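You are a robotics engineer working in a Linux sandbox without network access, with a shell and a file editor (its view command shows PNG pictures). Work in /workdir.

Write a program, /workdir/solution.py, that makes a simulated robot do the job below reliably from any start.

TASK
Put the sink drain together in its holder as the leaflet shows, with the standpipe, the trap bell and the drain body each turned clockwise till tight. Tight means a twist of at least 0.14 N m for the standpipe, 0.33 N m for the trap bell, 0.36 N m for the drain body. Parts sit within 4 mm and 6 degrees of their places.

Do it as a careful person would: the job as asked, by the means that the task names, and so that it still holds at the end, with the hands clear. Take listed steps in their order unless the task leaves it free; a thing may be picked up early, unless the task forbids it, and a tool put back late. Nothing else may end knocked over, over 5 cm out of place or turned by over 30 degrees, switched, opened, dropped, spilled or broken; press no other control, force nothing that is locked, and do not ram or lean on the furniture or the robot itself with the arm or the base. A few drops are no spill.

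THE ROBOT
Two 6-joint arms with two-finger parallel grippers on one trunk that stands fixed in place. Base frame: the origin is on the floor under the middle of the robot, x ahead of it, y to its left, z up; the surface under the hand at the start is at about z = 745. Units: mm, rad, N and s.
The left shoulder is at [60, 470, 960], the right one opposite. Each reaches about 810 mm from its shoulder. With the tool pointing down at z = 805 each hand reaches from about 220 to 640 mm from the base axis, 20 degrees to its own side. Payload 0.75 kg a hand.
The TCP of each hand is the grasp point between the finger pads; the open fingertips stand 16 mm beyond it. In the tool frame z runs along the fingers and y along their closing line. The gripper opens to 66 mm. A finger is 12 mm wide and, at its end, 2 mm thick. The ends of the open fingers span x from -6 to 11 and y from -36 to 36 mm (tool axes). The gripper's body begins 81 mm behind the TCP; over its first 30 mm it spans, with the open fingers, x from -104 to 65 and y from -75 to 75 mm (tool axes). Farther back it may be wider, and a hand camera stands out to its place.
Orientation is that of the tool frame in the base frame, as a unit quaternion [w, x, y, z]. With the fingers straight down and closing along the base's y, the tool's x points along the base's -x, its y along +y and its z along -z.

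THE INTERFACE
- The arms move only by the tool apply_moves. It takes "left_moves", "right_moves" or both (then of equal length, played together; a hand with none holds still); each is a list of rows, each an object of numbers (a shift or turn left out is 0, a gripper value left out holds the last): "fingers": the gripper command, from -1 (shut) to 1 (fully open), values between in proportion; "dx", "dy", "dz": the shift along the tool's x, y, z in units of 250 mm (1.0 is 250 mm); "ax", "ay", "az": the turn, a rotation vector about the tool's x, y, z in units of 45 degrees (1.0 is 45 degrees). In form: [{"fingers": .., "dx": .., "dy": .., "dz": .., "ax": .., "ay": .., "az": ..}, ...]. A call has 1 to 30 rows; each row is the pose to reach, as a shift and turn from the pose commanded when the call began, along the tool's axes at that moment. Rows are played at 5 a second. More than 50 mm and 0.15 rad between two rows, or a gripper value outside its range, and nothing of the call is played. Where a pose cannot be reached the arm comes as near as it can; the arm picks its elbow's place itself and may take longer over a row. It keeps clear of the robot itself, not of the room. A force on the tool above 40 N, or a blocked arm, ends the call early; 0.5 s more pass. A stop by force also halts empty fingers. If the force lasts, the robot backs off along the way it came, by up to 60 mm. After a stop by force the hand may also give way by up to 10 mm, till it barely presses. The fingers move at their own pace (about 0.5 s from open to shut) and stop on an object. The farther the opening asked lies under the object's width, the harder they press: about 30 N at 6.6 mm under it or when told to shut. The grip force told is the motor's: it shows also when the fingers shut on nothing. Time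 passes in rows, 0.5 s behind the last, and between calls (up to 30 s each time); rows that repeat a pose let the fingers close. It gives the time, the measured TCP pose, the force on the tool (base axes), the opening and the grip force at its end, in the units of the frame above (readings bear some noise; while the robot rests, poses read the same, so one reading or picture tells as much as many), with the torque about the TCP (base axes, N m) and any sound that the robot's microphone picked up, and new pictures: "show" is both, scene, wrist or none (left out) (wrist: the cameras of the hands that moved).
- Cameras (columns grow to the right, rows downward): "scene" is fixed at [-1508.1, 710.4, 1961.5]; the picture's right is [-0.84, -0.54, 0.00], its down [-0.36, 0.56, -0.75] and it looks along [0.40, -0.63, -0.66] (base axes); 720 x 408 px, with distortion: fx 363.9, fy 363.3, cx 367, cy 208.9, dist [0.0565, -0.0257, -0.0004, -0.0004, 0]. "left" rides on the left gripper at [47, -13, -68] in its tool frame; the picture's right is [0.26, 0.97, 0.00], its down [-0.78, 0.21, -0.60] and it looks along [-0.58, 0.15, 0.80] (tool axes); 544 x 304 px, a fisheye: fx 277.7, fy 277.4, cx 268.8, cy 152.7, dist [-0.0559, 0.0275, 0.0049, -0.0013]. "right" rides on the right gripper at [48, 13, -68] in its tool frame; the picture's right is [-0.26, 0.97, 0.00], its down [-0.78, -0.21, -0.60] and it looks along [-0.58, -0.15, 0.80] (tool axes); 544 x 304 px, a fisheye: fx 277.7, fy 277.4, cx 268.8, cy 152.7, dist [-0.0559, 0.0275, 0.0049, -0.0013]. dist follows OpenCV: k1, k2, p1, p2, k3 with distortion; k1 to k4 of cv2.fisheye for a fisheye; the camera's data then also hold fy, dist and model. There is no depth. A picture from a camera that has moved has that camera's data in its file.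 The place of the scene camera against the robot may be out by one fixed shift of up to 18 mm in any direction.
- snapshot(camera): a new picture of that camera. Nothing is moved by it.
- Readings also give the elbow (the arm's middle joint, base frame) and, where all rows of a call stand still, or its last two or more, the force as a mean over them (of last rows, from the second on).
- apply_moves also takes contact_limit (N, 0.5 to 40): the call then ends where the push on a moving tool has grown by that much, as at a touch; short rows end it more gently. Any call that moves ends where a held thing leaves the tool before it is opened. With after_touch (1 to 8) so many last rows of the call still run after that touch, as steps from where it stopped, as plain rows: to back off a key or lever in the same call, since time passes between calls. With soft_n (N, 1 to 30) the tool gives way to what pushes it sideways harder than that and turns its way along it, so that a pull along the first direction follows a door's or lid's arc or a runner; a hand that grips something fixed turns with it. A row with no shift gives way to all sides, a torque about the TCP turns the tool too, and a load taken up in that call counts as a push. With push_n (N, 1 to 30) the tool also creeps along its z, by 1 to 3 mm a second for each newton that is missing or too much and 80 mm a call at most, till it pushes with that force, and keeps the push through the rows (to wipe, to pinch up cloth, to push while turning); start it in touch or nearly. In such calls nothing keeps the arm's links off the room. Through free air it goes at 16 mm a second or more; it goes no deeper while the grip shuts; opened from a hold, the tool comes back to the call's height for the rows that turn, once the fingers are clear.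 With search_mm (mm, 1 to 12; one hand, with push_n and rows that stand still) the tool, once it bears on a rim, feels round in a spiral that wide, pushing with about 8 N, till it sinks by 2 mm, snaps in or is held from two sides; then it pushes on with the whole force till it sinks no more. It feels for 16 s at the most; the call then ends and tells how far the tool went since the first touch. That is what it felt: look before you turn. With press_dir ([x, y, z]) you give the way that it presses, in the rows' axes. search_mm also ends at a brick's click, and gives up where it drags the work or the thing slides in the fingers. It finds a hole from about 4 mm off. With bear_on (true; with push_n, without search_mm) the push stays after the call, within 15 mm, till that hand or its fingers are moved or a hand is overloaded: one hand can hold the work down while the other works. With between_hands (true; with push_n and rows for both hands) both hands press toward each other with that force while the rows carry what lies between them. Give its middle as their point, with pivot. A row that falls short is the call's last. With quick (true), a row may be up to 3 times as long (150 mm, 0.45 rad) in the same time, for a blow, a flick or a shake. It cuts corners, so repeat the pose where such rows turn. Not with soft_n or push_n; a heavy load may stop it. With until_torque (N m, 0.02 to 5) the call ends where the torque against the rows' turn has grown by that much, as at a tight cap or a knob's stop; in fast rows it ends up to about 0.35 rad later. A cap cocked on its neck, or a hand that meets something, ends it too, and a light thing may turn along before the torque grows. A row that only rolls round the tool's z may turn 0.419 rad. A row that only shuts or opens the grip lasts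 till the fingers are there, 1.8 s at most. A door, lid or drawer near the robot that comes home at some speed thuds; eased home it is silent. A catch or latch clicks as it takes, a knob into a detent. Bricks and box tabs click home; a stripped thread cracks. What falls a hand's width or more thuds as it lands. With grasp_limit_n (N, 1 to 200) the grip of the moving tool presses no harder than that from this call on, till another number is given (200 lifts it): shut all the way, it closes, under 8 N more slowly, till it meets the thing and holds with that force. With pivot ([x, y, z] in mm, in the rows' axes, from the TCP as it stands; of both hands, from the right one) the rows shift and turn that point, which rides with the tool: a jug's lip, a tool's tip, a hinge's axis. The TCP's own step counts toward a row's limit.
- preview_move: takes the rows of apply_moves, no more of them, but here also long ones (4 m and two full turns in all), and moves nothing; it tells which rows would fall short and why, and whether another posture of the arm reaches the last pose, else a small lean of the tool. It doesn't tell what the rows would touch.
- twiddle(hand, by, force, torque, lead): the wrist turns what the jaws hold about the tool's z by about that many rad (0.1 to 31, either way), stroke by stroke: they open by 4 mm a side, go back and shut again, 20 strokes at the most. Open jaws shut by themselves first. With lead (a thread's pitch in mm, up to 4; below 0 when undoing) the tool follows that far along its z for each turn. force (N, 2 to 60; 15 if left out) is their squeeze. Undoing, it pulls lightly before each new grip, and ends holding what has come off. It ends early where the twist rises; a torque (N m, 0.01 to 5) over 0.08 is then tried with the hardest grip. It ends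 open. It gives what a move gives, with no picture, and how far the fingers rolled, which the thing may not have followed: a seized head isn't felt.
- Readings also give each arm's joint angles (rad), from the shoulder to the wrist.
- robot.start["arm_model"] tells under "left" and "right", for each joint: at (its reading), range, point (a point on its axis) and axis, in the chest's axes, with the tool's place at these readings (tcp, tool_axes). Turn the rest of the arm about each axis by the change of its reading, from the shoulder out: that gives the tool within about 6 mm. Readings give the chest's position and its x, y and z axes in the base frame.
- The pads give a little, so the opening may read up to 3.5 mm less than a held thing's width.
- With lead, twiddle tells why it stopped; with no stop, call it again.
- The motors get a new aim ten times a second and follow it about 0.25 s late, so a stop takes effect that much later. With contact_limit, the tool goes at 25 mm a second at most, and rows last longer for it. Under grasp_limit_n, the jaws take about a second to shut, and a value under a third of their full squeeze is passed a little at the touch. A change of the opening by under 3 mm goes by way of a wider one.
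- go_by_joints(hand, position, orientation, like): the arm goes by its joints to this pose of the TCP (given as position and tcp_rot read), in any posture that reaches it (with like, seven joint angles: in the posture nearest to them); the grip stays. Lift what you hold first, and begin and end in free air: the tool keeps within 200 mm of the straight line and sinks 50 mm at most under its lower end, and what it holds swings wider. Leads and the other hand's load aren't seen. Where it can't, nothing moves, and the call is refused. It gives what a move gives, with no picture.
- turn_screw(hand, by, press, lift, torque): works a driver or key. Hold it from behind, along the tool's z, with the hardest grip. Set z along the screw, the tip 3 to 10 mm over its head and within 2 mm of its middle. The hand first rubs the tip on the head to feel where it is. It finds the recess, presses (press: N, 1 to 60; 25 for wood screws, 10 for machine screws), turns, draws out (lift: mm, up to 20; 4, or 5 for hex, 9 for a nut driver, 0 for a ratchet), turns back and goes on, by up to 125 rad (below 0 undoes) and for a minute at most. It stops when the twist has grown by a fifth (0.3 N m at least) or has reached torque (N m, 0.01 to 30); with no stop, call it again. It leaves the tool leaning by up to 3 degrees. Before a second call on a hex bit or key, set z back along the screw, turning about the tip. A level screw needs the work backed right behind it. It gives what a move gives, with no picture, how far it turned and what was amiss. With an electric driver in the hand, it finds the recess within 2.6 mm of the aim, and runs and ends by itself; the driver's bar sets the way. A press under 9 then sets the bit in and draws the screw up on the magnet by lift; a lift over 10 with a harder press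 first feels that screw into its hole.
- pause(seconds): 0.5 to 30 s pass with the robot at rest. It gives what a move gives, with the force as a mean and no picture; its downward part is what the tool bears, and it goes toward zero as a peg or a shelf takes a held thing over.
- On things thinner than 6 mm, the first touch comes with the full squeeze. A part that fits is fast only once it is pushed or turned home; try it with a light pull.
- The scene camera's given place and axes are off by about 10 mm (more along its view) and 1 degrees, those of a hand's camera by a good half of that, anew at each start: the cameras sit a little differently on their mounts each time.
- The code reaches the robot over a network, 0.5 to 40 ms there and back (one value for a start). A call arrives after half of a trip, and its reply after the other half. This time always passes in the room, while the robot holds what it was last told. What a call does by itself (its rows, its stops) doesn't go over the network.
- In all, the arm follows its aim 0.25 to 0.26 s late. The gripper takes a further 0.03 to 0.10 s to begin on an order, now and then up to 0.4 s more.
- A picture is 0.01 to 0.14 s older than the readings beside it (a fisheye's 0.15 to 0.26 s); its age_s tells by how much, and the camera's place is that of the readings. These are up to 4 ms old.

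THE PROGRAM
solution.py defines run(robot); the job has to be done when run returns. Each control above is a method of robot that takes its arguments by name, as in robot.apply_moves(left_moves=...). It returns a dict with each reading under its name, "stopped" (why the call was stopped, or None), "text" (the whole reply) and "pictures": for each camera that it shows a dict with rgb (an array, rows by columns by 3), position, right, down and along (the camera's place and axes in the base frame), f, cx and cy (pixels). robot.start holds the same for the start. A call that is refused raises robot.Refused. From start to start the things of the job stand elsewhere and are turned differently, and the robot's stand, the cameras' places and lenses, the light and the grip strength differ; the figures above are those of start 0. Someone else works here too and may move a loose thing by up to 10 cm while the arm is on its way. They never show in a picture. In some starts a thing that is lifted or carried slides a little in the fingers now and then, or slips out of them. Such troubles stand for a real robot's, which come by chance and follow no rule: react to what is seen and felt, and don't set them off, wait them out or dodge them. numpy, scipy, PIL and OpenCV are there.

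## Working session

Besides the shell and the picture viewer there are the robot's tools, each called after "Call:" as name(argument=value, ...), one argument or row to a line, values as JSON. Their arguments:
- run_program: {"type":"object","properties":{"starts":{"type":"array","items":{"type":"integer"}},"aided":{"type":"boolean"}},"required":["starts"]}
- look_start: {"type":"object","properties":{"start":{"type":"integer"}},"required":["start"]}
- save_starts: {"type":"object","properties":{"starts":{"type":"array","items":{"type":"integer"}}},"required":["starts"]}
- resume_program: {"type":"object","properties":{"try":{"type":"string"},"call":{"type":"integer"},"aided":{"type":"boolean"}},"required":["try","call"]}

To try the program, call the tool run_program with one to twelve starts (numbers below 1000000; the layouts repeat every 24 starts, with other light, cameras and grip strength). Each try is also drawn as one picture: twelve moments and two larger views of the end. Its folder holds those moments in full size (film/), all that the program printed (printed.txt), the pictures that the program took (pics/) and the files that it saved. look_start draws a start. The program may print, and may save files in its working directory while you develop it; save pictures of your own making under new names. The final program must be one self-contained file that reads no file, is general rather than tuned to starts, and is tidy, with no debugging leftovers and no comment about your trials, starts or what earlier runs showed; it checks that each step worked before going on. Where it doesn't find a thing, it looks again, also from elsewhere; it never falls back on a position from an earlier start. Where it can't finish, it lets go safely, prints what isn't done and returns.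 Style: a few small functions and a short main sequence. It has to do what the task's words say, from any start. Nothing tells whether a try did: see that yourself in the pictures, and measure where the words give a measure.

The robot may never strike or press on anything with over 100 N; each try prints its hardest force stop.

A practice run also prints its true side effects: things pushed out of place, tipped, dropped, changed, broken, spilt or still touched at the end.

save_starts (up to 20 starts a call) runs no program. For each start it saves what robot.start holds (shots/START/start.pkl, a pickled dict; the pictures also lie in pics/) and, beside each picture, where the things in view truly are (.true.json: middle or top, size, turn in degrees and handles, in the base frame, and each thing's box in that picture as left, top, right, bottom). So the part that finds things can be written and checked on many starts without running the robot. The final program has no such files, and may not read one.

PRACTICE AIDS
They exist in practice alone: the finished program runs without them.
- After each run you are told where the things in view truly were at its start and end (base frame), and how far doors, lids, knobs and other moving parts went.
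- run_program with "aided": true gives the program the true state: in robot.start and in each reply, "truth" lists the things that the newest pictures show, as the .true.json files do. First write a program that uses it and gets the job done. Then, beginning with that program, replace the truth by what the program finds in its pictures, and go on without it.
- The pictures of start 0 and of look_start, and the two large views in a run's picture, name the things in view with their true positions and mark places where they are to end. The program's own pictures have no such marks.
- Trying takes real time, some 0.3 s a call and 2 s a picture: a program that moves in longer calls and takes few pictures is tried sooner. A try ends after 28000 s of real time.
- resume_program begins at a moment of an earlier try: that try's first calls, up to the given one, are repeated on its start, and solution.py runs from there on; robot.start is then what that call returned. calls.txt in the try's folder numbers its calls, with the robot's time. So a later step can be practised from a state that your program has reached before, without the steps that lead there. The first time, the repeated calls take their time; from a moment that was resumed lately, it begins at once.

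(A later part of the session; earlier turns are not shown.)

```bash
cd /workdir; cat src/b_vision.py
```

```text
# ---------------------------------------------------------------- shapes

def arc(r, z, count=40, gap=0.0):
    """Points and tangents of a level circle that leaves a gap about its x axis."""
    a = gap + (2 * np.pi - 2 * gap) * (np.arange(count) + .5) / count
    return np.c_[r * np.cos(a), r * np.sin(a), z + 0 * a, -np.sin(a), np.cos(a), 0 * a]


def line(a, b, count=8):
    a, b = np.array(a, float), np.array(b, float)
    return np.c_[a + np.outer((np.arange(count) + .5) / count, b - a), np.tile((b - a) / norm(b - a), (count, 1))]


def flanks(r, low, high, eye, count=7):
    """The two outlines of an upright cylinder."""
    toward, half = np.arctan2(eye[1], eye[0]), np.arccos(min(1, r / norm(eye[:2])))
    return np.vstack([line([r * np.cos(a), r * np.sin(a), low], [r * np.cos(a), r * np.sin(a), high], count)
                      for a in (toward - half, toward + half)])


def disc(r, low, high, eye, count=40):
    """The outline of a thin disc; of a hole in it, with low and high swapped."""
    edge = arc(r, high, count)
    edge[edge[:, :2] @ eye[:2] > r * r, 2] = low
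    return edge


def holder_edges(eye):
    corners = np.array([(78, 68), (-78, 68), (-78, -68), (78, -68)])
    sides = list(zip(corners, np.roll(corners, 1, 0)))
    return ([line([*a, 10.7], [*b, 10.7], 16) for a, b in sides]
            + [line([*a, 0], [*b, 0], 12) for a, b in sides if (a + b) @ (2 * eye[:2] - a - b) > 6000]
            + [line([47, y, 33.5], [59, y, 33.5], 3) for y in (-14.6, 14.6)]
            + [arc(62, 33.5, 48, .3), arc(48, 33.5, 40, .4), arc(62, 10.7, 32, .4), arc(48, 11, 24, .5),
               flanks(62, 11, 33, eye, 3)])


def spout_edges(eye):
    eye = np.roll(eye, -1) - [0, 15, 0]
    end = arc(13.3, 82, 16)
    facing = [end, arc(10.5, 82, 12)] if eye[2] > 82 else [end[end[:, :2] @ eye[:2] > 177]]
    return [np.vstack([flanks(13.3, 54, 82, eye, 6), *facing])[:, [2, 0, 1, 5, 3, 4]] + [0, 0, 15, 0, 0, 0]]


def cup_edges(eye):
    return [arc(45, 66), arc(42, 66), arc(54.2, 50), arc(10.9, 41, 12), arc(8.6, 41, 12), arc(45.8, 0, 30, .6),
            flanks(45.8, 2, 46, eye), *spout_edges(eye)]


def pipe_edges(eye):
    return [arc(16.3, 44, 24), arc(12.2, 44, 20), arc(16.2, 0, 24), flanks(16.2, 0, 44, eye)]


def fin_edges(eye):
    return [line([-19, y, 58], [19, y, 58]) for y in (-3, 3)] + [line([x, -3, 58], [x, 3, 58], 2) for x in (-20, 20)]


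def bell_edges(eye):
    return [arc(28.4, 43.3, 36), arc(28.4, 0, 36), flanks(28.4, 0, 43, eye), *fin_edges(eye)]


def rest_edges(eye):
    return [line([-60, y, 0], [60, y, 0], 14) for y in (-33, -23, 23, 33)]


def gasket_edges(eye):
    return [disc(54.3, 0, 5, eye, 48), disc(46.9, 5, 0, eye, 48)]


def body_edges(eye):
    return [arc(60, 95, 48), arc(48.4, 95), arc(54.9, 0), arc(54.9, 14.6, 30), flanks(46.2, 20, 80, eye, 10)]


def bar_edges(eye):
    return [line([-36, y, 36], [36, y, 36], 12) for y in (-1.5, 1.5)]


def basket_edges(eye):
    return [arc(46.1, 36, 44), arc(37.7, 36), *bar_edges(eye)]


def guard_edges(eye):
    return [disc(45.3, 0, 7.3, eye, 56), arc(9.3, 27, 12)]


CUP_MARKS = ([[rot_z(a) @ [r, 0, 48], rot_z(a) @ [r, y, 48]] for a in rad([45, 135, 225, 315]) for r in (31, 34) for y in (-8, 8)]
             + [[(x, 0, 28), dark] for x in (66, 72, 78) for dark in ((x, 0, 0), (82, 0, 14))])
FIN_MARKS = [[light, (x, y, 51)] for x in (-18, -14, 14, 18) for y in (-3, 3) for light in ((x, 0, 58), (x, 3 * y, 43.3))]
BAR_MARKS = [[(x, 0, 36), (x, y, 36)] for x in range(-33, 34, 6) for y in (-4, 4)]


# ---------------------------------------------------------------- the things of the job

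@dataclass
class Grip:
    """Where the fingers pinch a part."""
    radius: float  # from its axis
    height: float
    along: float  # the pinched spot's place on the fingers, beyond the TCP
    width: float  # what the opening then reads
    opening: float  # before and after
    lean: float = 45  # the most that the hand may lean, in degrees
    headings: tuple = range(0, 360, 10)  # of the hand against the part's x, in degrees
    ahead: float = 0  # of the part's axis, toward the heading


@dataclass(eq=False)
class Thing:
    name: str
    bulk: list  # rounded blocks that hold it, as (radius, top, half length, half width)
    tubes: list = ()  # its solid, as (inner radius, outer radius, bottom, top)
    edges: callable = None  # the edges that an eye in the thing's frame may see
    face: tuple = None  # a ring on top that stands out: colour weights, inner and outer radius, height
    grip: Grip = None
    base: 'Thing' = None  # what it goes into
    levels: tuple = None  # its height over the table: clear of all, just over the fit, set in, turned tight
    key: callable = None  # the edges that tell how it is turned
    marks: list = ()  # pairs of a light and a dark spot that tell it too
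    period: float = np.pi  # of that turn
    slack: float = np.pi  # by how much it may be turned otherwise than its goal
    pose: np.ndarray = None

    def hides(self, points, eye, margin=-.5):
        """Which points it hides from the eye, all in its own frame."""
        ray, hidden = eye - points, np.zeros(len(points), bool)
        nearest = -(points[:, :2] * ray[:, :2]).sum(1) / (ray[:, :2] ** 2).sum(1)
        for inner, outer, low, high in self.tubes:
            ends = np.sort(np.clip(([[low + .3], [high - .3]] - points[:, 2]) / ray[:, 2], 0, 1), 0)
            r = [norm(points[:, :2] + t[:, None] * ray[:, :2], axis=1) for t in (*ends, np.clip(nearest, *ends))]
            hidden |= (ends[1] > ends[0]) & (r[2] < outer + margin) & (np.maximum(r[0], r[1]) > inner - margin)
        return hidden


PALE, DARK, RED, BLUE = (.33, .33, .33), (-.33, -.33, -.33), (1, -1, 0), (-1, 0, 1)
BETWEEN_RAILS = [h for h in range(0, 360, 10) if h % 180 not in (40, 50, 60, 70, 110, 120, 130, 140)]

HOLDER = Thing('holder', [(62, 34, 0, 0), (0, 11, 78, 68)], [(48, 62, 10, 33.5)], holder_edges)
REST = Thing('gasket rest', [(0, 12, 62, 33)])
CUP = Thing('trap cup', [(54, 66, 0, 0), (82, 28, 0, 0)], [(42, 45.5, 0, 66), (42, 54.2, 46, 50), (0, 43, 0, 30)], cup_edges,
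            (PALE, 42, 45, 66), Grip(43.5, 61, 9, 2.6, 22), HOLDER, (48, 39, 12, 12), spout_edges, CUP_MARKS, 2 * np.pi, 0)
PIPE = Thing('standpipe', [(17, 44, 0, 0)], [(0, 16.2, 0, 44)], pipe_edges,
             (PALE, 12.2, 16.3, 44), Grip(0, 35, 5, 31, 50, 40), CUP, (88, 58, 48, 42))
BELL = Thing('trap bell', [(29, 58, 0, 0)], [(0, 28.4, 0, 43.3), (0, 12, 43, 56)], bell_edges,
             (BLUE, 0, 28.4, 43.3), Grip(0, 36, 8, 57, 66), CUP, (96, 66, 54, 52), fin_edges, FIN_MARKS, slack=rad(20))
GASKET = Thing('gasket', [(55, 5, 0, 0)], [(47, 54.3, 0, 5)], gasket_edges,
               (RED, 47, 54.3, 5), Grip(50.6, 4, 12, 6.4, 20, 50, BETWEEN_RAILS), CUP, (120, 81, 62, 62), rest_edges)
BODY = Thing('drain body', [(60, 95, 0, 0)], [(48.4, 60, 92, 95), (44, 46.2, 0, 92), (0, 54.9, 0, 14.6)], body_edges,
             (PALE, 48.4, 60, 95), Grip(54, 93, 8, 12, 30), CUP, (120, 84, 69, 67))
BASKET = Thing('strainer basket', [(46, 36, 0, 0)], [(0, 38, 0, 34)], basket_edges,
               (PALE, 37.7, 46.1, 36), Grip(0, 31, 9, 1.9, 20, 45, (0, 180), 10), BODY, (172, 134, 114, 114), bar_edges,
               BAR_MARKS, slack=0)
GUARD = Thing('splash guard', [(10, 27, 0, 0), (46, 8, 0, 0)], [(0, 9.3, 7, 27), (0, 45, 0, 7)], guard_edges,
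              (DARK, 0, 45.3, 7.3), Grip(0, 20, 9, 18.4, 40), BODY, (174, 168, 150, 150))
FIN = Grip(0, 54, 9, 4.8, 30)
PARTS = [CUP, PIPE, BELL, GASKET, BODY, BASKET, GUARD]


def known(*but):
    """The things whose places are known, but for some."""
    return [thing for thing in (HOLDER, REST, *PARTS) if thing.pose is not None and thing not in but]


# ---------------------------------------------------------------- seeing

FINGER = np.array([(x, y, z) for z, back, front, thick in ((16.5, -3, 9, 2.5), (-42, -12, 25, 22), (-56, -15, 33, 30))
                   for x in (back, front) for y in (0, thick)])


def camera_pose(picture):
    axes = np.array([picture['right'], picture['down'], picture['along']]).T
    return pose(Rotation.from_matrix(axes).as_matrix(), picture['position'])


def sample(image, pixels):
    values = np.zeros(0)
    if len(pixels):
        values = cv2.remap(image, pixels.astype(np.float32).reshape(len(pixels), -1, 2), None, cv2.INTER_LINEAR)
    return values.reshape(pixels.shape[:-1] + image.shape[2:])


class View:
    """A hand camera's picture, with the posture that it was taken in."""

    def __init__(self, arm, picture):
        self.arm, self.q, self.lens = arm, arm.q, picture
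        self.image = picture['rgb'].astype(np.float32)
        self.slopes = [cv2.Sobel(cv2.GaussianBlur(self.image, (0, 0), 1.5), -1, *order) / 8 for order in ((1, 0), (0, 1))]
        self.camera = arm.tool @ arm.camera @ arm.model.mount
        self.free = np.zeros(self.image.shape[:2], np.uint8)
        self.free[3:-3, 22:-22] = 1
        self.cover(arm.tool, arm.width)

    def cover(self, tool, width):
        """Marks where the fingers of a hand block the picture."""
        for side in (1, -1):
            corners = apply(tool, (FINGER + [0, width / 2, 0]) * [1, side, 1])
            points = np.linspace(corners[:, None], corners[None], 6).reshape(-1, 3)
            hull = cv2.convexHull(self.project(points).astype(np.int32))
            cv2.fillConvexPoly(self.free, hull, 0)
            cv2.polylines(self.free, [hull], True, 0, 8 if self.arm.model is not self.arm.nominal else 36)

    def project(self, points):
        p, lens = apply(inv(self.camera), points), self.lens
        r = np.hypot(p[..., 0], p[..., 1]) + 1e-9
        angle = np.arctan2(r, p[..., 2])
        scale = angle * np.polyval([*lens['dist'][::-1], 1], angle ** 2) / r
        return p[..., :2] * scale[..., None] * [lens['f'], lens['fy']] + [lens['cx'], lens['cy']]

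    def sees(self, pixels):
        return sample(self.free, pixels) > 0

    def shows(self, thing, T, points):
        """Which points of a thing at a pose are in sight."""
        hidden = thing.hides(points, (inv(T) @ self.camera)[:3, 3])
        for other in known(thing):
            back = inv(other.pose)
            hidden |= other.hides(apply(back @ T, points), (back @ self.camera)[:3, 3], 1.5)
        return ~hidden & self.sees(self.project(apply(T, points)))

    def contrast(self, thing, T):
        """How clearly the light one of each pair of marks in sight is the lighter (-1 to 1)."""
        points = np.reshape(thing.marks, (-1, 3))
        pairs = points.reshape(-1, 2, 3)[self.shows(thing, T, points).reshape(-1, 2).all(1)]
        light, dark = np.log(sample(self.image, self.project(apply(T, pairs))).mean(-1) + 8).T
        return np.tanh((light - dark) / .2)

    def outline(self, thing, T, shape=None):
        """The thing's edge points that are in sight: in its frame, in the picture, and their normals there."""
        edges = np.vstack((shape or thing.edges)((inv(T) @ self.camera)[:3, 3]))
        edges = edges[self.shows(thing, T, edges[:, :3])]
        pixels = self.project(apply(T, edges[:, :3]))
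        along = self.project(apply(T, edges[:, :3] + .1 * edges[:, 3:])) - pixels
        return edges[:, :3], pixels, along[:, ::-1] * [1, -1] / (norm(along, axis=1)[:, None] + 1e-9)

    def snap(self, pixels, normals, span):
        """The best edge within a span along each normal: its offset and how clear it is (0 to 1)."""
        s = np.arange(-span - 1, span + 1.1, .5)
        across = normals[:, None, None, ::-1] * [1, -1] * np.array([-1.5, 0, 1.5])[:, None]
        colours = sample(self.image, pixels[:, None, None] + s[:, None, None] * normals[:, None, None] + across).mean(2)
        g = norm(colours[:, 2:] - colours[:, :-2], axis=2)
        peaks = (g[:, 1:-1] >= g[:, 2:]) & (g[:, 1:-1] > g[:, :-2])
        best = (peaks * np.sqrt(g[:, 1:-1]) * np.exp(-(s[2:-2] / span) ** 2)).argmax(1)
        a, b, c = (g[np.arange(len(g)), best + k] for k in range(3))
        offset = s[best + 2] + np.clip(.25 * (a - c) / np.minimum(a - 2 * b + c, -1e-6), -.5, .5)
        return offset, np.clip((b - 1.5) / 6, 0, 1) * peaks.any(1)

    def agreement(self, pixels, normals):
        """How well the picture's edges run along the given ones at each pixel (-1 to 1)."""
        gx, gy = (sample(slope, pixels) for slope in self.slopes)
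        nx, ny = normals[..., :1], normals[..., 1:]
        on, off = norm(gx * nx + gy * ny, axis=-1), norm(gy * nx - gx * ny, axis=-1)
        return (on - 1.5 * off) / (on + 1.5 * off + 3.5) * self.sees(pixels)


@dataclass
class Fit:
    pose: np.ndarray
    information: np.ndarray  # of a small shift and turn in the thing's frame
    quality: float  # the share of its visible outline that lies on edges
    count: int

    @property
    def good(self):
        return self.count > 20 and self.quality > .55


def fit(thing, T, views, spread, spans=(6, 4, 3, 2, 2)):
    """Pulls a thing's outline onto the pictures' edges, starting at a pose that is off by about the spread."""
    start, prior, small = T, np.diag(1 / np.square(spread)), np.array([.1, .1, .1, .001, .001, .001])
    for span in spans:
        rows = [np.zeros((0, 8))]
        for view in views:
            points, pixels, normals = view.outline(thing, T)
            J = [((view.project(apply(T @ from_vec(v), points)) - pixels) * normals).sum(1) for v in np.diag(small)]
            rows.append(np.c_[np.transpose(J) / small, *view.snap(pixels, normals, span)])
        rows = np.vstack(rows)
        J, offset, clear, step = rows[:, :6], rows[:, 6], rows[:, 7], np.zeros(6)
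        for scale in (.7, .5, .35):
            weight = clear / (1 + ((offset - J @ step) / (scale * span)) ** 2) ** 2
            information = J.T * weight @ J
            step = np.linalg.solve(information + prior, J.T * weight @ offset - prior @ to_vec(inv(start) @ T))
        T = T @ from_vec(step)
    return Fit(T, information, (clear * (abs(offset - J @ step) < .9)).sum() / max(len(J), 1), len(J))


def best_turn(part, T, views, turns):
    """The pose turned about its axis so that the part's spout, fin or bar agrees best with the pictures."""
    def score(turn):
        edges = np.concatenate([view.agreement(*view.outline(part, T @ spin(turn), part.key)[1:]) for view in views])
        marks = np.concatenate([view.contrast(part, T @ spin(turn)) for view in views])
        return edges.sum() / (len(edges) + 12) + marks.sum() / (len(marks) + 8)
    return T @ spin(max(turns, key=score)) if part.key else T


def face_spots(part, views, level, count=3):
    """The places over the table, best first, where the pictures show a ring like the part's face."""
    tint, inner, outer, height = part.face
    grid = HOLDER.pose[:3, 3] + np.moveaxis(np.mgrid[-300:330:2, -520:480:2, 0:1][..., 0], 0, -1) + [0, 0, level]
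    k = np.mgrid[-66:67:2, -66:67:2]
    r = np.hypot(*k) + 1e-6
    ring = sum(sign * np.exp(-((r - R) / 1.5) ** 2) / R for sign, R in ((1, inner), (-1, outer)) if R)
    ring, total, seen = ring / abs(ring).sum(), 0, .6
    for view in views:
        pixels = view.project(grid + [0, 0, height])
        free = cv2.erode(view.sees(pixels).astype(np.float32), np.ones((3, 3)))
        slope = np.array(np.gradient(cv2.GaussianBlur(sample(np.log(view.image + 12) @ tint, pixels), (0, 0), .6)))
        slope *= free / (norm(slope, axis=0) + .06)
        total += sum(cv2.filter2D(slope[i], -1, ring * k[i] / r) for i in (0, 1))
        seen += cv2.filter2D(free, -1, abs(ring))
    score, spots = (total / seen).ravel(), grid.reshape(-1, 3)
    for other in known(part, REST):
        score[norm(spots[:, :2] - other.pose[:2, 3], axis=1) < other.bulk[0][0]] = 0
    for _ in range(count):
        best = score.argmax()
        yield score[best], spots[best]
        score[norm(spots - spots[best], axis=1) < 25] = 0


def search(part, views):
    """The pose of a part that stands loose, or None if the pictures don't show it."""
    levels = (0, REST.bulk[0][1]) if part is GASKET else (0,)
    spots, fits = [spot for level in levels for spot in face_spots(part, views, level)], []
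    for score, spot in sorted(spots, key=lambda item: -item[0]):
        if score > .2 and all(f.quality < .8 for f in fits):
            T = best_turn(part, shift(*spot), views, np.arange(0, part.period, rad(4)))
            fits.append(fit(part, T, views, [4, 4, .02, .0001, .0001, .001]))
            log('  search', part.name, score, fits[-1].quality, fits[-1].count, fits[-1].pose[:3, 3])
    found = max((f for f in fits if f.good), key=lambda f: f.quality, default=None)
    return found and best_turn(part, found.pose, views, rad(np.arange(-20, 21)))
```

```bash
cd /workdir; cat src/c_calib.py src/d_plan.py
```

```text
# ---------------------------------------------------------------- calibration

def viewpoint(arm, target, distance, swing=0.0, lean=0.0, roll=0.0, floor=TABLE + 120):
    """A tool pose that shows the target just ahead of the fingertips, as near to the asked one as the arm allows."""
    for share, farther in product((1, .6, .3, 0), range(0, 200, 10)):
        for extra in rad([*range(0, 55, 5), *range(-5, -35, -5)]):
            R = leaning(bearing(arm, target) + share * swing, lean + extra) @ rot_z(roll)
            T = pose(R, target - R @ ([48, 0, -68] + (distance + farther) * np.array([-.47, 0, .88])))
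            if arm.model.inverse(T, 595) is not None:
                if apply(T, hand_points(66))[:, 2].min() > floor:
                    return T
                break
    raise Failure(f'the {arm.side} hand cannot look at {target.round()}')


def parking(arm):
    return pose(leaning(0, 0), [320, arm.model.shoulder[1] * .9, 1030])


def spot_holder(view, guess, reach):
    """Searches round a guess for the wooden holder and fits its pose as this view sees it."""
    grid = np.mgrid[-reach:reach + 1:4, -reach:reach + 1:4, 0:1].reshape(3, -1).T
    ring = view.project(apply(guess, arc(55, 33.5, 16, .5)[:, :3]) + grid[:, None])
    r, g, b = np.moveaxis(sample(view.image, ring), -1, 0)
    wooden = ((r > 1.35 * b + 10) & (g > 1.15 * b) & (r > .98 * g)).mean(1)
    grid, fits = grid[wooden > max(.4, wooden.max() - .3)], []
    for height in (-15, 0, 15) if len(grid) else ():
        points, _, normals = view.outline(HOLDER, shift(*grid.mean(0)) @ guess)
        toward = view.camera[:3, 3] - guess[:3, 3] - grid
        moves = grid + toward * height / toward[:, 2:]
        score = view.agreement(view.project(apply(guess, points) + moves[:, None]), normals).sum(1)
        T = shift(*moves[score.argmax()]) @ guess
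        fits.append(fit(HOLDER, T, [view], [30, 30, 30, .1, .1, .1], spans=(10, 8, 6, 5, 4, 3, 3, 2, 2)))
    return max((f for f in fits if f.count > 90 and f.quality > .65), key=lambda f: f.quality, default=None)


class Calibration:
    """Finds the holder's place and both arms' errors from views of the holder."""
    SLACK = np.diag(np.square([.4, .4, .4, .002, .002, .002]))

    def __init__(self, arms):
        self.arms, self.sightings, self.state = arms, [], np.zeros(39)

    def unpack(self, state):
        errors = state[3:].reshape(2, 18) * Linkage.SPREAD
        models = {arm: Linkage(arm.side, e) for arm, e in zip(self.arms, errors)}
        return models, shift(490 + 100 * state[0], 100 * state[1], TABLE) @ spin(.2 * state[2] - np.pi / 2)

    def misses(self, state):
        models, holder = self.unpack(state)
        misses = [state]
        for view, seen, weight in self.sightings:
            camera = models[view.arm].forward(view.q) @ view.arm.camera @ models[view.arm].mount
            misses.append(weight @ to_vec(inv(camera @ seen) @ holder))
        return np.concatenate(misses)

    def count(self, arm):
        return sum(view.arm is arm for view, *_ in self.sightings)

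    def look(self, arm, distance, angles, aside=(0, 0)):
        """Looks for the holder from one viewpoint, and takes in what is seen."""
        guess = shift(*aside) @ self.unpack(self.state)[1]
        arm.swing(viewpoint(arm, guess[:3, 3] + [0, 0, 20], distance, *rad(angles)))
        view = arm.look()
        found = spot_holder(view, guess, 160 if HOLDER.pose is None else 70 if self.count(arm) < 2 else 20)
        log('holder', arm.side, found and (found.quality, found.count, deg(to_vec(inv(guess) @ found.pose))))
        if found:
            weight = np.linalg.cholesky(inv(2 * inv(found.information) + self.SLACK)).T
            self.sightings.append((view, inv(view.camera) @ found.pose, weight))
            self.state = least_squares(self.misses, self.state, loss='soft_l1', f_scale=2, max_nfev=12).x
            models, HOLDER.pose = self.unpack(self.state)
            for seer in filter(self.count, self.arms):
                seer.model = models[seer]
        return found


VIEWPOINTS = [(250, 0, 30, 0), (200, -60, 10, 0), (200, -35, 22, 60), (190, 0, 0, 110), (190, 0, 25, 80),
              (200, 60, 10, 0), (200, 35, 22, -60), (190, 0, 0, -110), (190, 0, 25, -80)]


def calibrate(arms):
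    """Each hand looks at the holder from many sides, keeping above all parts."""
    calibration = Calibration(arms)
    for arm in arms:
        arm.swing(parking(arm), width=66)
    for arm in arms:
        for aside in (0, 0), (-50, -80), (30, 80), (50, -80), (-50, 80):
            if calibration.look(arm, 300, (0, 5, 0), aside):
                break
        for distance, *angles in VIEWPOINTS:
            calibration.look(arm, distance, angles)
        arm.swing(parking(arm))
        if calibration.count(arm) < 5:
            raise Failure(f'the {arm.side} hand does not find the holder')
    log('calib', HOLDER.pose[:3, 3], np.degrees(yaw_of(HOLDER.pose)), np.std(calibration.misses(calibration.state)[39:]))


# ---------------------------------------------------------------- planning

def block(xs, ys, zs):
    return np.array(list(product(xs, ys, zs)), float)


GRIPPER = np.vstack([block((-28, 0, 32), np.linspace(-75, 75, 9), (-76, -108)),
                     block((45, 65), (-30, -10, 10, 30), (-58, -76, -95)),
                     block((-104, -75, -50), (-22, 0, 22), (-92, -130)),
                     block((-30, 30), (-30, 30), (-140, -180, -220))])


def hand_points(width):
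    finger = np.vstack([*np.linspace(FINGER[:4], FINGER[4:8], 5), FINGER[8:]]) + [0, width / 2, 0]
    return np.vstack([GRIPPER, finger, finger * [1, -1, 1]])


def bearing(arm, point):
    return np.arctan2(*(point - arm.model.shoulder)[1::-1])


def clearance(points, things):
    """The least distance from the points to the things."""
    least = 200.0
    for thing in things:
        p = apply(inv(thing.pose), points.reshape(-1, 3))
        for radius, top, *half in thing.bulk:
            aside = norm(np.maximum(abs(p[:, :2]) - half, 0), axis=1) - radius
            least = min(least, np.maximum(aside, p[:, 2] - top).min())
    return least


def beside(T, part):
    """The things round a place, without the part and what stands on that very spot."""
    return [thing for thing in known(part) if norm(thing.pose[:2, 3] - T[:2, 3]) > 20]


def grasp(grip, heading, lean, side):
    """The tool's pose in a part's frame; side tells whether the rim is pinched on the left (1) or right (-1)."""
    R = leaning(heading, lean)
    return pose(R, rot_z(heading) @ [grip.ahead, side * grip.radius, grip.height] - R @ [3, 0, grip.along])


def room(arm, T, points, around, rise):
    """How comfortable a tool pose is, by what is left of reach and clearance; minus infinity if it won't do."""
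    above = shift(z=rise) @ T
    if arm.model.inverse(above, 600) is None or arm.model.inverse(T, 600) is None:
        return -np.inf
    points = apply(T, points)
    gap = min(clearance(points, around), points[:len(GRIPPER), 2].min() - TABLE)
    spare = 600 - norm(above[:3, 3] - arm.model.hand * above[:3, 2] - arm.model.shoulder)
    return -np.inf if gap < 3 else min(gap, 25) + .6 * min(spare, 20)


def ratings(arm, part, T, headings, lean, side, rise, grip):
    """The comfort of holding the part at a pose, for each heading of the hand."""
    points, around = hand_points(grip.opening), beside(T, part)
    off = abs(wrap(headings + yaw_of(T) - bearing(arm, T[:3, 3])))
    return np.array([room(arm, T @ grasp(grip, h, lean, side), points, around, rise) - 4 * d if d < 1.6 else -np.inf
                     for h, d in zip(headings, off)])


@dataclass
class Plan:
    """A way to take a part somewhere: the arm, the tool's pose in the part's frame, and where the part will end."""
    score: float
    arm: Arm
    grasp: np.ndarray
    goal: np.ndarray


def plan(arms, part, start, goal, rise):
    """The best way to take a part from one pose to another with a single grip, or None."""
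    takes, puts, plans = rad(part.grip.headings), rad(np.arange(0, 360, 10)), []
    turns = puts - takes[:, None]
    allowed = abs(wrap(turns * 2 * np.pi / part.period)) * part.period / (2 * np.pi) <= part.slack + .01
    for arm, lean, side in product(arms, rad(np.arange(15, part.grip.lean + 1, 5)), (1, -1) if part.grip.radius else (0,)):
        scores = (ratings(arm, part, start, takes, lean, side, 40, part.grip)[:, None]
                  + ratings(arm, part, goal, puts, lean, side, rise, part.grip) - 30 * abs(lean - .45))
        i, k = np.unravel_index(np.where(allowed, scores, -np.inf).argmax(), scores.shape)
        if allowed[i, k] and np.isfinite(scores[i, k]):
            plans.append(Plan(scores[i, k], arm, grasp(part.grip, takes[i], lean, side), goal @ spin(turns[i, k])))
    return max(plans, key=lambda p: p.score, default=None)


def relay(arms, part, goal, rise):
    """A plan to a free spot on the table, from which the part can be taken on to its goal."""
    middle = HOLDER.pose[:3, 3]
    spots = [middle + [x, y, 0] for x in range(-150, 61, 15) for y in range(-260, 261, 20)]
    spots = [spot for spot in spots if clearance(spot, known(part)) > part.bulk[-1][0] + 16]
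    spots.sort(key=lambda spot: norm(spot - (middle + part.pose[:3, 3]) / 2 + [80, 0, 0]))
    halfway = yaw_of(goal) + wrap(yaw_of(part.pose) - yaw_of(goal)) / 2
    options = []
    for spot, yaw in product(spots, (yaw_of(goal), halfway) if part.slack < 1 else (0,)):
        first = plan(arms, part, part.pose, pose(rot_z(yaw), spot), 40)
        second = first and plan(arms, part, first.goal, goal, rise)
        if second:
            options.append((min(first.score, second.score), first))
        if len(options) > 4:
            break
    if not options:
        raise Failure(f'no hand can take the {part.name} to its place')
    return max(options, key=lambda option: option[0])[1]


def sweep(arms, part, grip, most):
    """The arm, lean, side, first heading and angle of the best clockwise stroke on a part."""
    options = []
    for arm, lean, side in product(arms, rad(np.arange(0, grip.lean + 1, 5)), (1, -1) if grip.radius else (0,)):
        headings = bearing(arm, part.pose[:3, 3]) - yaw_of(part.pose) + rad(np.arange(85, -86, -5))
        scores = ratings(arm, part, part.pose, headings, lean, side, 28, grip)
        for count in range(5, round(np.degrees(most) / 5) + 2):
            worst = np.lib.stride_tricks.sliding_window_view(scores, count).min(1)
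            angle = rad(5 * (count - 1))
            options.append((worst.max() + 30 * angle - 40 * lean, arm, lean, side, headings[worst.argmax()], angle))
    best = max(options, key=lambda option: option[0])
    if not np.isfinite(best[0]):
        raise Failure(f'no hand can turn the {part.name}')
    return best[1:]


# ---------------------------------------------------------------- moving about

def raised(arm, T, z):
    """The pose lifted to a height, and drawn toward the shoulder if that is needed to reach it."""
    T = shift(z=max(0, z - T[2, 3])) @ T
    wrist = T[:3, 3] - arm.model.hand * T[:3, 2] - arm.model.shoulder
    over = max(0, norm(wrist[:2]) - np.sqrt(601 ** 2 - wrist[2] ** 2))
    return shift(*(-over * wrist[:2] / norm(wrist[:2]))) @ T


def crossing(arm, T, points):
    """The two ends of the lowest way across to a pose that passes over everything."""
    options = []
    for z in np.arange(min(arm.aim[2, 3], T[2, 3], 930), 1080, 15):
        ends = raised(arm, arm.aim, z), raised(arm, T, z)
        a, b = (arm.model.inverse(end, 604.5) for end in ends)
        if a is not None and b is not None:
            swept = np.array([apply(arm.model.forward(q), points) for q in np.linspace(a, b, 25)])
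            options.append((min(clearance(swept, known()), swept[..., 2].min() - TABLE - BODY.bulk[0][1], 20), -z, ends))
            if options[-1][0] == 20:
                break
    if not options:
        raise Failure(f'the {arm.side} arm finds no way to {T[:3, 3].round()}')
    return max(options, key=lambda option: option[:2])[2]


def travel(arm, T, width=None, load=np.zeros((0, 3))):
    """Goes up, across and down to a pose, with the points of a load given in the tool's frame."""
    start, end = crossing(arm, T, np.vstack([hand_points(max(arm.width, width or 0)), load]))
    if norm(start - arm.aim) > 1:
        arm.line(start, 15)
    if arm.drifted:
        arm.reset()
    arrived = arm.swing(end, width=width) and (norm(end - T) < 1 or arm.line(T, 15))
    if not arrived:
        raise Failure(f'the {arm.side} arm was stopped on its way to {T[:3, 3].round()}')


def park(*arms):
    for arm in arms:
        if norm(arm.tool[:3, 3] - parking(arm)[:3, 3]) > 30:
            travel(arm, parking(arm), 66)


def watch(arm, busy, target, least):
    """Brings the free hand to where it sees the target past the busy hand."""
    other, options = apply(busy.tool, hand_points(busy.width)), []
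    for distance, swing in product(least + np.arange(0, 130, 40), (0, -25, 25, -50, 50)):
        T = viewpoint(arm, target, distance, rad(swing), rad(30), floor=max(TABLE + 120, target[2] + 30))
        eye = (T @ arm.camera)[:3, 3]
        apart = cdist(apply(T, hand_points(66)), other).min()
        sight = cdist(np.linspace(target, eye, 20), other[:len(GRIPPER)]).min()
        options.append((5 * min(apart, 75) + 3 * min(sight, 55) - .3 * norm(eye - target) - .1 * abs(swing), T))
    travel(arm, max(options, key=lambda option: option[0])[1], 66)
```

```bash
cd /workdir; cat src/e_task.py src/y_dev.py src/z_log.py main.py
```

```text
# ---------------------------------------------------------------- looking at the work

def survey(arms, parts):
    """Finds the loose parts in pictures from high up, taking more from elsewhere while one is missing."""
    views = []
    park(*arms)
    for part in parts:
        part.pose = None
    for x, z, lean, offsets in (290, 1070, -8, (210, 100, -10)), (380, 1000, 0, (260, 150, 40)), (230, 980, 10, (250, 120, 0)):
        for arm in arms:
            for y in HOLDER.pose[1, 3] + np.sign(arm.model.shoulder[1]) * np.array(offsets):
                arm.swing(raised(arm, pose(leaning(0, rad(lean)), [x, y, z]), z), width=66)
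                views.append(arm.look())
            arm.swing(parking(arm))
        for part in sorted(parts, key=lambda part: -part.bulk[0][1]):
            if part.pose is None:
                part.pose = search(part, views)
                note('survey', part, part.pose)
        if GASKET in parts and GASKET.pose is not None and GASKET.pose[2, 3] > TABLE + 5:
            REST.pose = upright(GASKET.pose, TABLE)
        if all(part.pose is not None for part in parts):
            return
    if parts[0].pose is None:
        raise Failure(f'the {parts[0].name} is not found')


def anchored(view):
    """The view, with its camera put right by where it sees the holder."""
    found = fit(HOLDER, HOLDER.pose, [view], [1.5, 1.5, 1, .003, .003, .003])
    log('  anchor', view.arm.side, found.quality, found.count, deg(to_vec(inv(HOLDER.pose) @ found.pose)))
    if found.good:
        view.camera = HOLDER.pose @ inv(found.pose) @ view.camera
    return view


def locate(part, T, views, heights=(0,), tilt=.04):
    """The best fit of a part near a pose, tried at several heights."""
    fits = [fit(part, shift(z=z) @ T, views, [4, 4, 3, tilt, tilt, .001], (9, 6, 4, 3, 2, 2)) for z in heights]
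    found = max(fits, key=lambda f: f.quality)
    if part.marks:
        found.pose = best_turn(part, found.pose, views, rad(np.arange(-12, 12.1, .75)))
    return found


def inspect(arms, part, expected):
    """Both hands look at a part in the holder; notes where it and its base are, and tells whether it was seen."""
    part.pose, middle = expected, expected[:3, 3] + [0, 0, part.bulk[0][1] / 2]
    first, second = sorted(arms, key=lambda arm: norm(arm.tool[:3, 3] - middle))
    watch(first, second, middle, 260)
    watch(second, first, middle, 260)
    views = [anchored(first.look()), anchored(second.look())]
    found = locate(part, expected, views, (0, 4, 8, 14))
    part.pose = found.pose
    if part.base is not HOLDER:
        base = fit(part.base, part.base.pose, views, [1.5, 1.5, 1.5, .02, .02, .001])
        part.base.pose = base.pose if base.good else part.base.pose
        note('base', part.base, base.pose, base)
    note('inspect', part, found.pose, found)
    show('inspect', views, (part, found.pose))
    return found.good


def seated(part, level):
    """Whether the part sits in its base, at that height over the table."""
    miss = to_vec(inv(goal_of(part, level)) @ part.pose)
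    turned = abs(np.sin(yaw_of(part.pose) - yaw_of(HOLDER.pose))) > np.sin(rad(4.5)) and part.slack == 0
    log('  seated?', part.name, miss[:3], np.degrees(tilt_of(part.pose)), turned)
    return norm(miss[:2]) < 3.5 and abs(miss[2]) < 2.5 and tilt_of(part.pose) < rad(3.5) and not turned


# ---------------------------------------------------------------- carrying

def nearest(arms):
    return min(arms, key=lambda arm: norm(arm.model.shoulder - HOLDER.pose[:3, 3]))


def goal_of(part, level):
    return pose(HOLDER.pose[:3, :3], [*part.base.pose[:2, 3], TABLE + level])


def holds(arm, grip):
    return max(.7, grip.width - 3.5) < arm.width < grip.width + 3.5


def take(way, part):
    """Looks at the part from close by, and picks it up if it still is where it was; tells whether it is held."""
    arm, start, views = way.arm, part.pose, []
    heading = np.arctan2(*(start @ way.grasp)[1::-1, 2]) - bearing(arm, start[:3, 3])
    travel(arm, viewpoint(arm, apply(start, np.array([0, 0, part.bulk[0][1]])), 170, wrap(heading), .2), 66)
    for _ in range(2):
        views.append(arm.look())
        found = locate(part, part.pose, views, tilt=.004)
        last = fit(part, found.pose, views[-1:], [1, 1, 1, .004, .004, .001], (3, 2))
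        note('near', part, found.pose, found, last.quality, last.count)
        show('near', views[-1:], (part, found.pose))
        if not found.good or last.quality < .45 or norm(found.pose[:3, 3] - start[:3, 3]) > 12:
            return False
        part.pose = found.pose
        T = part.pose @ way.grasp
        if len(views) == 1:
            travel(arm, raised(arm, T, T[2, 3] + 30), part.grip.opening)
    arm.settle(raised(arm, T, T[2, 3] + 22), 1.5)
    if arm.line(T, 6):
        arm.settle(T)
        log('  at', deg(to_vec(inv(T) @ arm.tool)))
        arm.fingers(0)
        log('  shut', arm.width, arm.reply[arm.side + '_grip_force'], deg(to_vec(inv(T) @ arm.tool)))
    if holds(arm, part.grip):
        part.pose = None
        arm.line(raised(arm, T, T[2, 3] + 30), 6)
    return holds(arm, part.grip)


def in_hand(arm, other, part, held):
    """The part's pose in the tool's frame, as both hands' cameras see it; None if it is gone."""
    own, across = arm.look(), other.look()
    across.cover(arm.tool, arm.width)
    part.pose = arm.tool @ held
    found = locate(part, part.pose, [own, anchored(across)], (0, -4, -8, 4), tilt=.08)
    note('held', part, found.pose, found, arm.width, deg(to_vec(inv(part.pose) @ found.pose)))
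    show('held', [own, across], (part, found.pose))
    part.pose = None
    return None if not holds(arm, part.grip) else inv(arm.tool) @ found.pose if found.good else held


def press_in(arm, T):
    """Lowers the held part to a little under its seat, circling if it stands on a rim; tells whether it got there."""
    low = shift(z=-3) @ T
    arm.line(low, 3, free=False)
    for radius in 2, 4, None:
        log('  pressed', (arm.tool - T)[:3, 3], arm.reply[arm.side + '_ft_force'])
        if arm.tool[2, 3] < T[2, 3] + 2 or arm.drifted or not radius:
            break
        circle = [shift(radius * np.cos(a), radius * np.sin(a)) @ low for a in np.arange(0, 7, .45)]
        arm.follow([arm.solve(P) for P in (*circle, low)], free=False)
    return arm.tool[2, 3] < T[2, 3] + 2


def let_go(arm, grip):
    arm.fingers(grip.opening)
    arm.goal = arm.q
    arm.line(raised(arm, arm.tool, arm.tool[2, 3] + 28), 7)
    if arm.drifted:
        arm.reset()


def put(arms, way, part, clear, mouth):
    """Carries the held part over its goal, measures it there and sets it in; tells whether it stayed in the hand."""
    arm, held = way.arm, inv(way.grasp)
    other = arms[arms[0] is arm]
    load = apply(held, arc(part.bulk[-1][0], -8, 12)[:, :3])
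    travel(arm, shift(z=clear) @ way.goal @ way.grasp, load=np.vstack([load, apply(held, arc(part.bulk[0][0], -8, 12)[:, :3])]))
    watch(other, arm, way.goal[:3, 3] + [0, 0, clear], 230)
    for _ in range(4):
        held = in_hand(arm, other, part, held)
        if held is None:
            return False
        T = way.goal @ inv(held)
        arm.line(shift(z=mouth) @ T, 5)
        arm.settle(shift(z=mouth) @ T, 1.5)
        held = in_hand(arm, other, part, held)
        if held is None:
            return False
        T = way.goal @ inv(held)
        arm.settle(shift(z=mouth) @ T, .7)
        log('  mouth', deg(to_vec(inv(shift(z=mouth) @ way.goal) @ arm.tool @ held)))
        if part is GASKET or press_in(arm, T):
            break
        arm.line(shift(z=mouth + 4) @ T, 5)
    let_go(arm, part.grip)
    return True


def install(arms, part):
    """Takes a part to its place, by way of the table if one grip won't do, till it is seen to sit there."""
    clear, mouth, seat, _ = part.levels
    for _ in range(8):
        park(*arms)
        if part.pose is None:
            survey(arms, PARTS[PARTS.index(part):])
        goal = goal_of(part, seat)
        if part is BELL:  # so that its fin ends up pointing along the nearer arm
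            goal = pose(rot_z(bearing(nearest(arms), goal[:3, 3]) + rad(100)), goal[:3, 3])
        direct = plan(arms, part, part.pose, goal, clear - seat)
        way = direct or relay(arms, part, goal, clear - seat)
        log('PLAN', part.name, way.arm.side, bool(direct), way.score, way.goal[:3, 3], np.degrees([tilt_of(way.grasp), yaw_of(inv(part.pose) @ way.goal)]))
        if not (take(way, part) and put(arms, way, part, *((clear - seat, mouth - seat) if direct else (35, 10)))):
            let_go(way.arm, part.grip)
            part.pose = None
        elif not direct:
            part.pose = way.goal
        elif not inspect(arms, part, way.goal):
            part.pose = None
        elif seated(part, seat):
            return
    raise Failure(f'the {part.name} does not get into its place')


# ---------------------------------------------------------------- turning

def grab(arm, part, T, grip):
    """Comes down on a part in the holder and shuts the fingers on it."""
    above = shift(z=28) @ T
    if norm(arm.aim[:3, 3] - T[:3, 3]) > 130:
        travel(arm, above, grip.opening)
    else:
        arm.swing(above, width=grip.opening)
    arm.settle(above, 3)
    arm.line(T, 7)
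    arm.settle(T, 1.2)
    arm.fingers(0)
    log('  grab', arm.width, deg(to_vec(inv(T) @ arm.tool)), arm.moment @ arm.tool[:3, 2])
    if not holds(arm, grip):
        raise Failure(f'the {part.name} cannot be gripped for turning')


def turn(arm, centre, angle, sink=0.0, **options):
    """Turns what is held clockwise; gives how far the hand went."""
    before = arm.tool
    arm.orbit(centre, -angle, sink * angle, 2 * (sink > 0), free=False, **options)
    log('  turn', np.degrees([angle, -yaw_of(arm.tool @ inv(before))]), apply(arm.tool @ inv(before), centre) - centre, arm.drifted, arm.width, arm.moment @ arm.tool[:3, 2], peek(arm))
    return -yaw_of(arm.tool @ inv(before))


def strokes(arms, part, total):
    """Takes the part again and again for turning it; gives the arm and the angle that each stroke may have."""
    park(*arms)
    arm, lean, side, heading, angle = sweep(arms, part, part.grip, min(total, rad(120)))
    log('SWEEP', part.name, arm.side, side, np.degrees([lean, heading + yaw_of(part.pose) - bearing(arm, part.pose[:3, 3]), angle]))
    return arm, upright(part.pose, TABLE + part.levels[2]) @ grasp(part.grip, heading, lean, side), angle


def tighten_pipe(arms):
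    """Three turns bring the standpipe to its stop, which must then halt two strokes in a row."""
    arm, T, most = strokes(arms, PIPE, 6 * np.pi)
    turned, stops, sink = 0, 0, 1 / np.pi
    for _ in range(30):
        grab(arm, PIPE, shift(z=-min(6, sink * turned)) @ T, PIPE.grip)
        turned += turn(arm, PIPE.pose[:3, 3], np.clip(6 * np.pi - turned + rad(10), rad(25), most), sink, until_torque=.17)
        stops = stops + 1 if arm.drifted and turned > rad(960) else 0
        let_go(arm, PIPE.grip)
        if stops == 2:
            return rad(1080)
    raise Failure('the standpipe does not get tight')


def turn_by(arms, part, total, sink):
    """Turns a part through an angle in strokes, and keeps hold of it."""
    arm, T, most = strokes(arms, part, total + rad(20))
    count = int(np.ceil((total + rad(20)) / most - .01))
    for k in range(count):
        if k:
            let_go(arm, part.grip)
        grab(arm, part, shift(z=-sink * total * k / count) @ T, part.grip)
        turn(arm, part.pose[:3, 3], (total + rad(20)) / count - rad(20) * (k == count - 1), sink)
    return arm


def wring(arm, centre, step, done):
    """Turns on in small steps till the sign of tightness shows."""
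    for _ in range(15):
        turn(arm, centre, rad(step))
        if done(-arm.moment @ arm.tool[:3, 2]):
            return True
    return False


def tighten_bell(arms):
    """A quarter turn by its round side, then on by its fin till that forces the jaws apart."""
    let_go(turn_by(arms, BELL, rad(90), 4 / np.pi), BELL.grip)
    inspect(arms, BELL, upright(BELL.pose @ spin(-rad(90)), TABLE + BELL.levels[3]))
    park(*arms)
    arm = nearest(arms)
    heading = np.pi * (np.cos(yaw_of(BELL.pose) - bearing(arm, BELL.pose[:3, 3])) < 0)
    lean = max(rad(np.arange(10, 46, 5)), key=lambda lean: -20 * lean + ratings(
        arm, BELL, BELL.pose, heading - rad([0, 15, 30]), lean, 0, 28, FIN).min())
    grab(arm, BELL, upright(BELL.pose, TABLE + BELL.levels[3]) @ grasp(FIN, heading, lean, 0), FIN)
    if not wring(arm, BELL.pose[:3, 3], 4, lambda twist: arm.width > FIN.width + 2.8 and twist > .2):
        raise Failure('the trap bell does not get tight')
    let_go(arm, FIN)
    return rad(3)


def tighten_body(arms):
    """Half a turn by its rim; the last twist is about the pinch, so that nothing is pushed over."""
    arm = turn_by(arms, BODY, rad(168), 2 / np.pi)
    if not (wring(arm, BODY.pose[:3, 3], 3, lambda twist: twist > .3)
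            and wring(arm, arm.tool[:3, 3], 4, lambda twist: twist > .6)):
        raise Failure('the drain body does not get tight')
    let_go(arm, BODY.grip)
    return np.pi


def tighten(arms, part):
    angle = {PIPE: tighten_pipe, BELL: tighten_bell, BODY: tighten_body}[part](arms)
    if not (inspect(arms, part, upright(part.pose @ spin(-angle), TABLE + part.levels[3])) and seated(part, part.levels[3])):
        raise Failure(f'the {part.name} does not sit right after turning')
def draw(view, items, S=2):
    I = cv2.resize(view.lens['rgb'][:, :, ::-1], None, fx=S, fy=S, interpolation=cv2.INTER_CUBIC)
    for thing, T in items:
        p, px, n = view.outline(thing, T)
        off, c = view.snap(px, n, 2)
        for u, o, w in zip(px, off, c):
            cv2.circle(I, tuple(np.round(((u + .5) * S - .5) * 16).astype(int)), 16, (0, 255, 0) if abs(o) < 1 and w > .2 else (0, 0, 255), -1, cv2.LINE_AA, 4)
    return cv2.rotate(I, cv2.ROTATE_180)
DEV = dict(pic=0, robot=None, arms=None)
def show(tag, views, *items):
    for view in views:
        DEV['pic'] += 1
        name = 'd%03d_%s_%s' % (DEV['pic'], tag.replace(' ', '_'), view.arm.side[0])
        cv2.imwrite(name + '.jpg', draw(view, items), [1, 85])
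        if hasattr(view, 'call'):
            DEV.setdefault('shown', []).append((name, view.call, view.arm.side, view.camera, np.packbits(view.free), [(t.name, T) for t, T in items], {t.name: t.pose for t in known()}))
def deg(v): return v * [1, 1, 1, 57.3, 57.3, 57.3]
def truth(reply, *parts):
    return [(t['name'][-4:], t['centre'], t['yaw'], t['tilt'], t['foot_top_z'][0]) for t in reply.get('truth', []) if t['name'] in [p.name for p in parts]]
class Counting:
    def __init__(s, robot): s.r = robot; s.n = 0; s.start = robot.start; s.Refused = robot.Refused; DEV['robot'] = s; TRUTH.update({t['name']: t for t in robot.start.get('truth') or []})
    def __getattr__(s, k):
        f = getattr(s.r, k)
        def g(**kw):
            s.n += 1
            o = f(**kw)
            for t in o.get('truth') or []: TRUTH[t['name']] = t
            for l in o['text'].split('\n'):
                if any(w in l for w in ('sound', 'heard', 'click', 'thud', 'crack')): log('SOUND', s.n, l)
            return o
        return g
def checkpoint(tag, arms, **extra):
    r = arms[0].robot
    A = [dict({k: v for k, v in a.__dict__.items() if k not in ('robot', 'reply', 'model', 'nominal')}, model=a.model.__dict__) for a in arms]
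    log('CHECKPOINT', tag, r.n)
    pickle.dump((r.n, A, [t.pose for t in (HOLDER, REST, *PARTS)], dict(extra, tag=tag, W=DEV.get('W'))), open('ck_%s_%d.pkl' % (tag.replace(' ', '_'), r.n), 'wb'))
def restore(robot):
    robot.n, A, P, extra = pickle.loads(bytes.fromhex(CKPT))
    arms = []
    for d in A:
        a = Arm.__new__(Arm); a.__dict__.update(d); a.robot = robot; a.nominal = Linkage(a.side)
        a.model = Linkage(a.side); a.model.__dict__.update(d['model']); a.reply = robot.start; arms.append(a)
    for t, p in zip((HOLDER, REST, *PARTS), P): t.pose = p
    if extra.get('W') is not None: DEV['W'] = extra['W']
    return arms, extra
_look = Arm.look
def _counted_look(self):
    v = _look(self); v.call = getattr(self.robot, 'n', 0); return v
Arm.look = _counted_look
TRUTH = {}
def true_pose(part):
    t = TRUTH.get(part.name)
    if t is None or 'W' not in DEV: return None
    T = pose(rot_z(rad(t['yaw'])), t['centre'][:2] + [t['foot_top_z'][0]])
    return DEV['W'] @ (T @ shift(-14) if part is CUP else T), t['tilt']
def note(tag, part, T, found=None, *more):
    if T is None: return log(' ', tag, part.name, 'NONE', TRUTH.get(part.name, {}).get('centre'))
    tp = true_pose(part); e = ''
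    if tp:
        y = np.degrees((yaw_of(T) - yaw_of(tp[0]) + part.period / 2) % part.period - part.period / 2)
        e = 'ERR %s yaw %.1f truetilt %s' % (np.round(T[:3, 3] - tp[0][:3, 3], 1), y if part.key else 0, tp[1])
    log(' ', tag, part.name, T[:3, 3] - HOLDER.pose[:3, 3], 'tilt', np.degrees(tilt_of(T)), (found.quality, found.count) if found else '', *more, e, '#%d' % DEV['robot'].n)
def peek(arm):
    if not DEV.get('peek'): return ''
    arm.robot.snapshot(camera=arm.side)
    return [(n[-4:], TRUTH[n]['yaw'], TRUTH[n]['tilt'], TRUTH[n]['foot_top_z'][0]) for n in DEV['peek'] if n in TRUTH]
def align():
    if 'valve plate' in TRUTH and HOLDER.pose is not None:
        c = TRUTH['valve plate']['centre']
        DEV['W'] = HOLDER.pose @ inv(shift(c[0] + 79, c[1] + 505, TABLE) @ spin(-np.pi / 2))
import pickle
np.set_printoptions(precision=2, suppress=True, linewidth=170, legacy='1.25')
LOGFILE = [None]
def log(*a):
    def f(x):
        if isinstance(x, (tuple, list)): return '(' + ' '.join(f(y) for y in x) + ')'
        return '%.2f' % x if isinstance(x, (float, np.floating)) else str(x)
    print(*[f(x) for x in a], flush=True, file=LOGFILE[0])
import traceback, time
def run(robot):
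    LOGFILE[0] = open('log.txt', 'w')
    robot = Counting(robot)
    steps = [(f, p) for p in PARTS for f in ((install, tighten) if p in (PIPE, BELL, BODY) else (install,))]
    try:
        if CKPT:
            arms, extra = restore(robot); first = extra['step']
        else:
            arms = [Arm(robot, 'left'), Arm(robot, 'right')]; first = 0
            calibrate(arms); align()
            survey(arms, PARTS)
        for k, (f, p) in list(enumerate(steps))[first:]:
            checkpoint('%d_%s' % (k, f.__name__), arms, step=k)
            DEV['peek'] = [p.name, CUP.name] if f is tighten and p is BODY and TRUTH and PEEK else None
            log('STEP', k, f.__name__, p.name, 'cpu', time.process_time())
            f(arms, p)
        park(*arms)
        print('done', robot.n, 'cpu %.0f' % time.process_time())
    except Exception as e:
        log(traceback.format_exc()); print('FAILED', robot.n, repr(e)[:200])
PEEK = True
```

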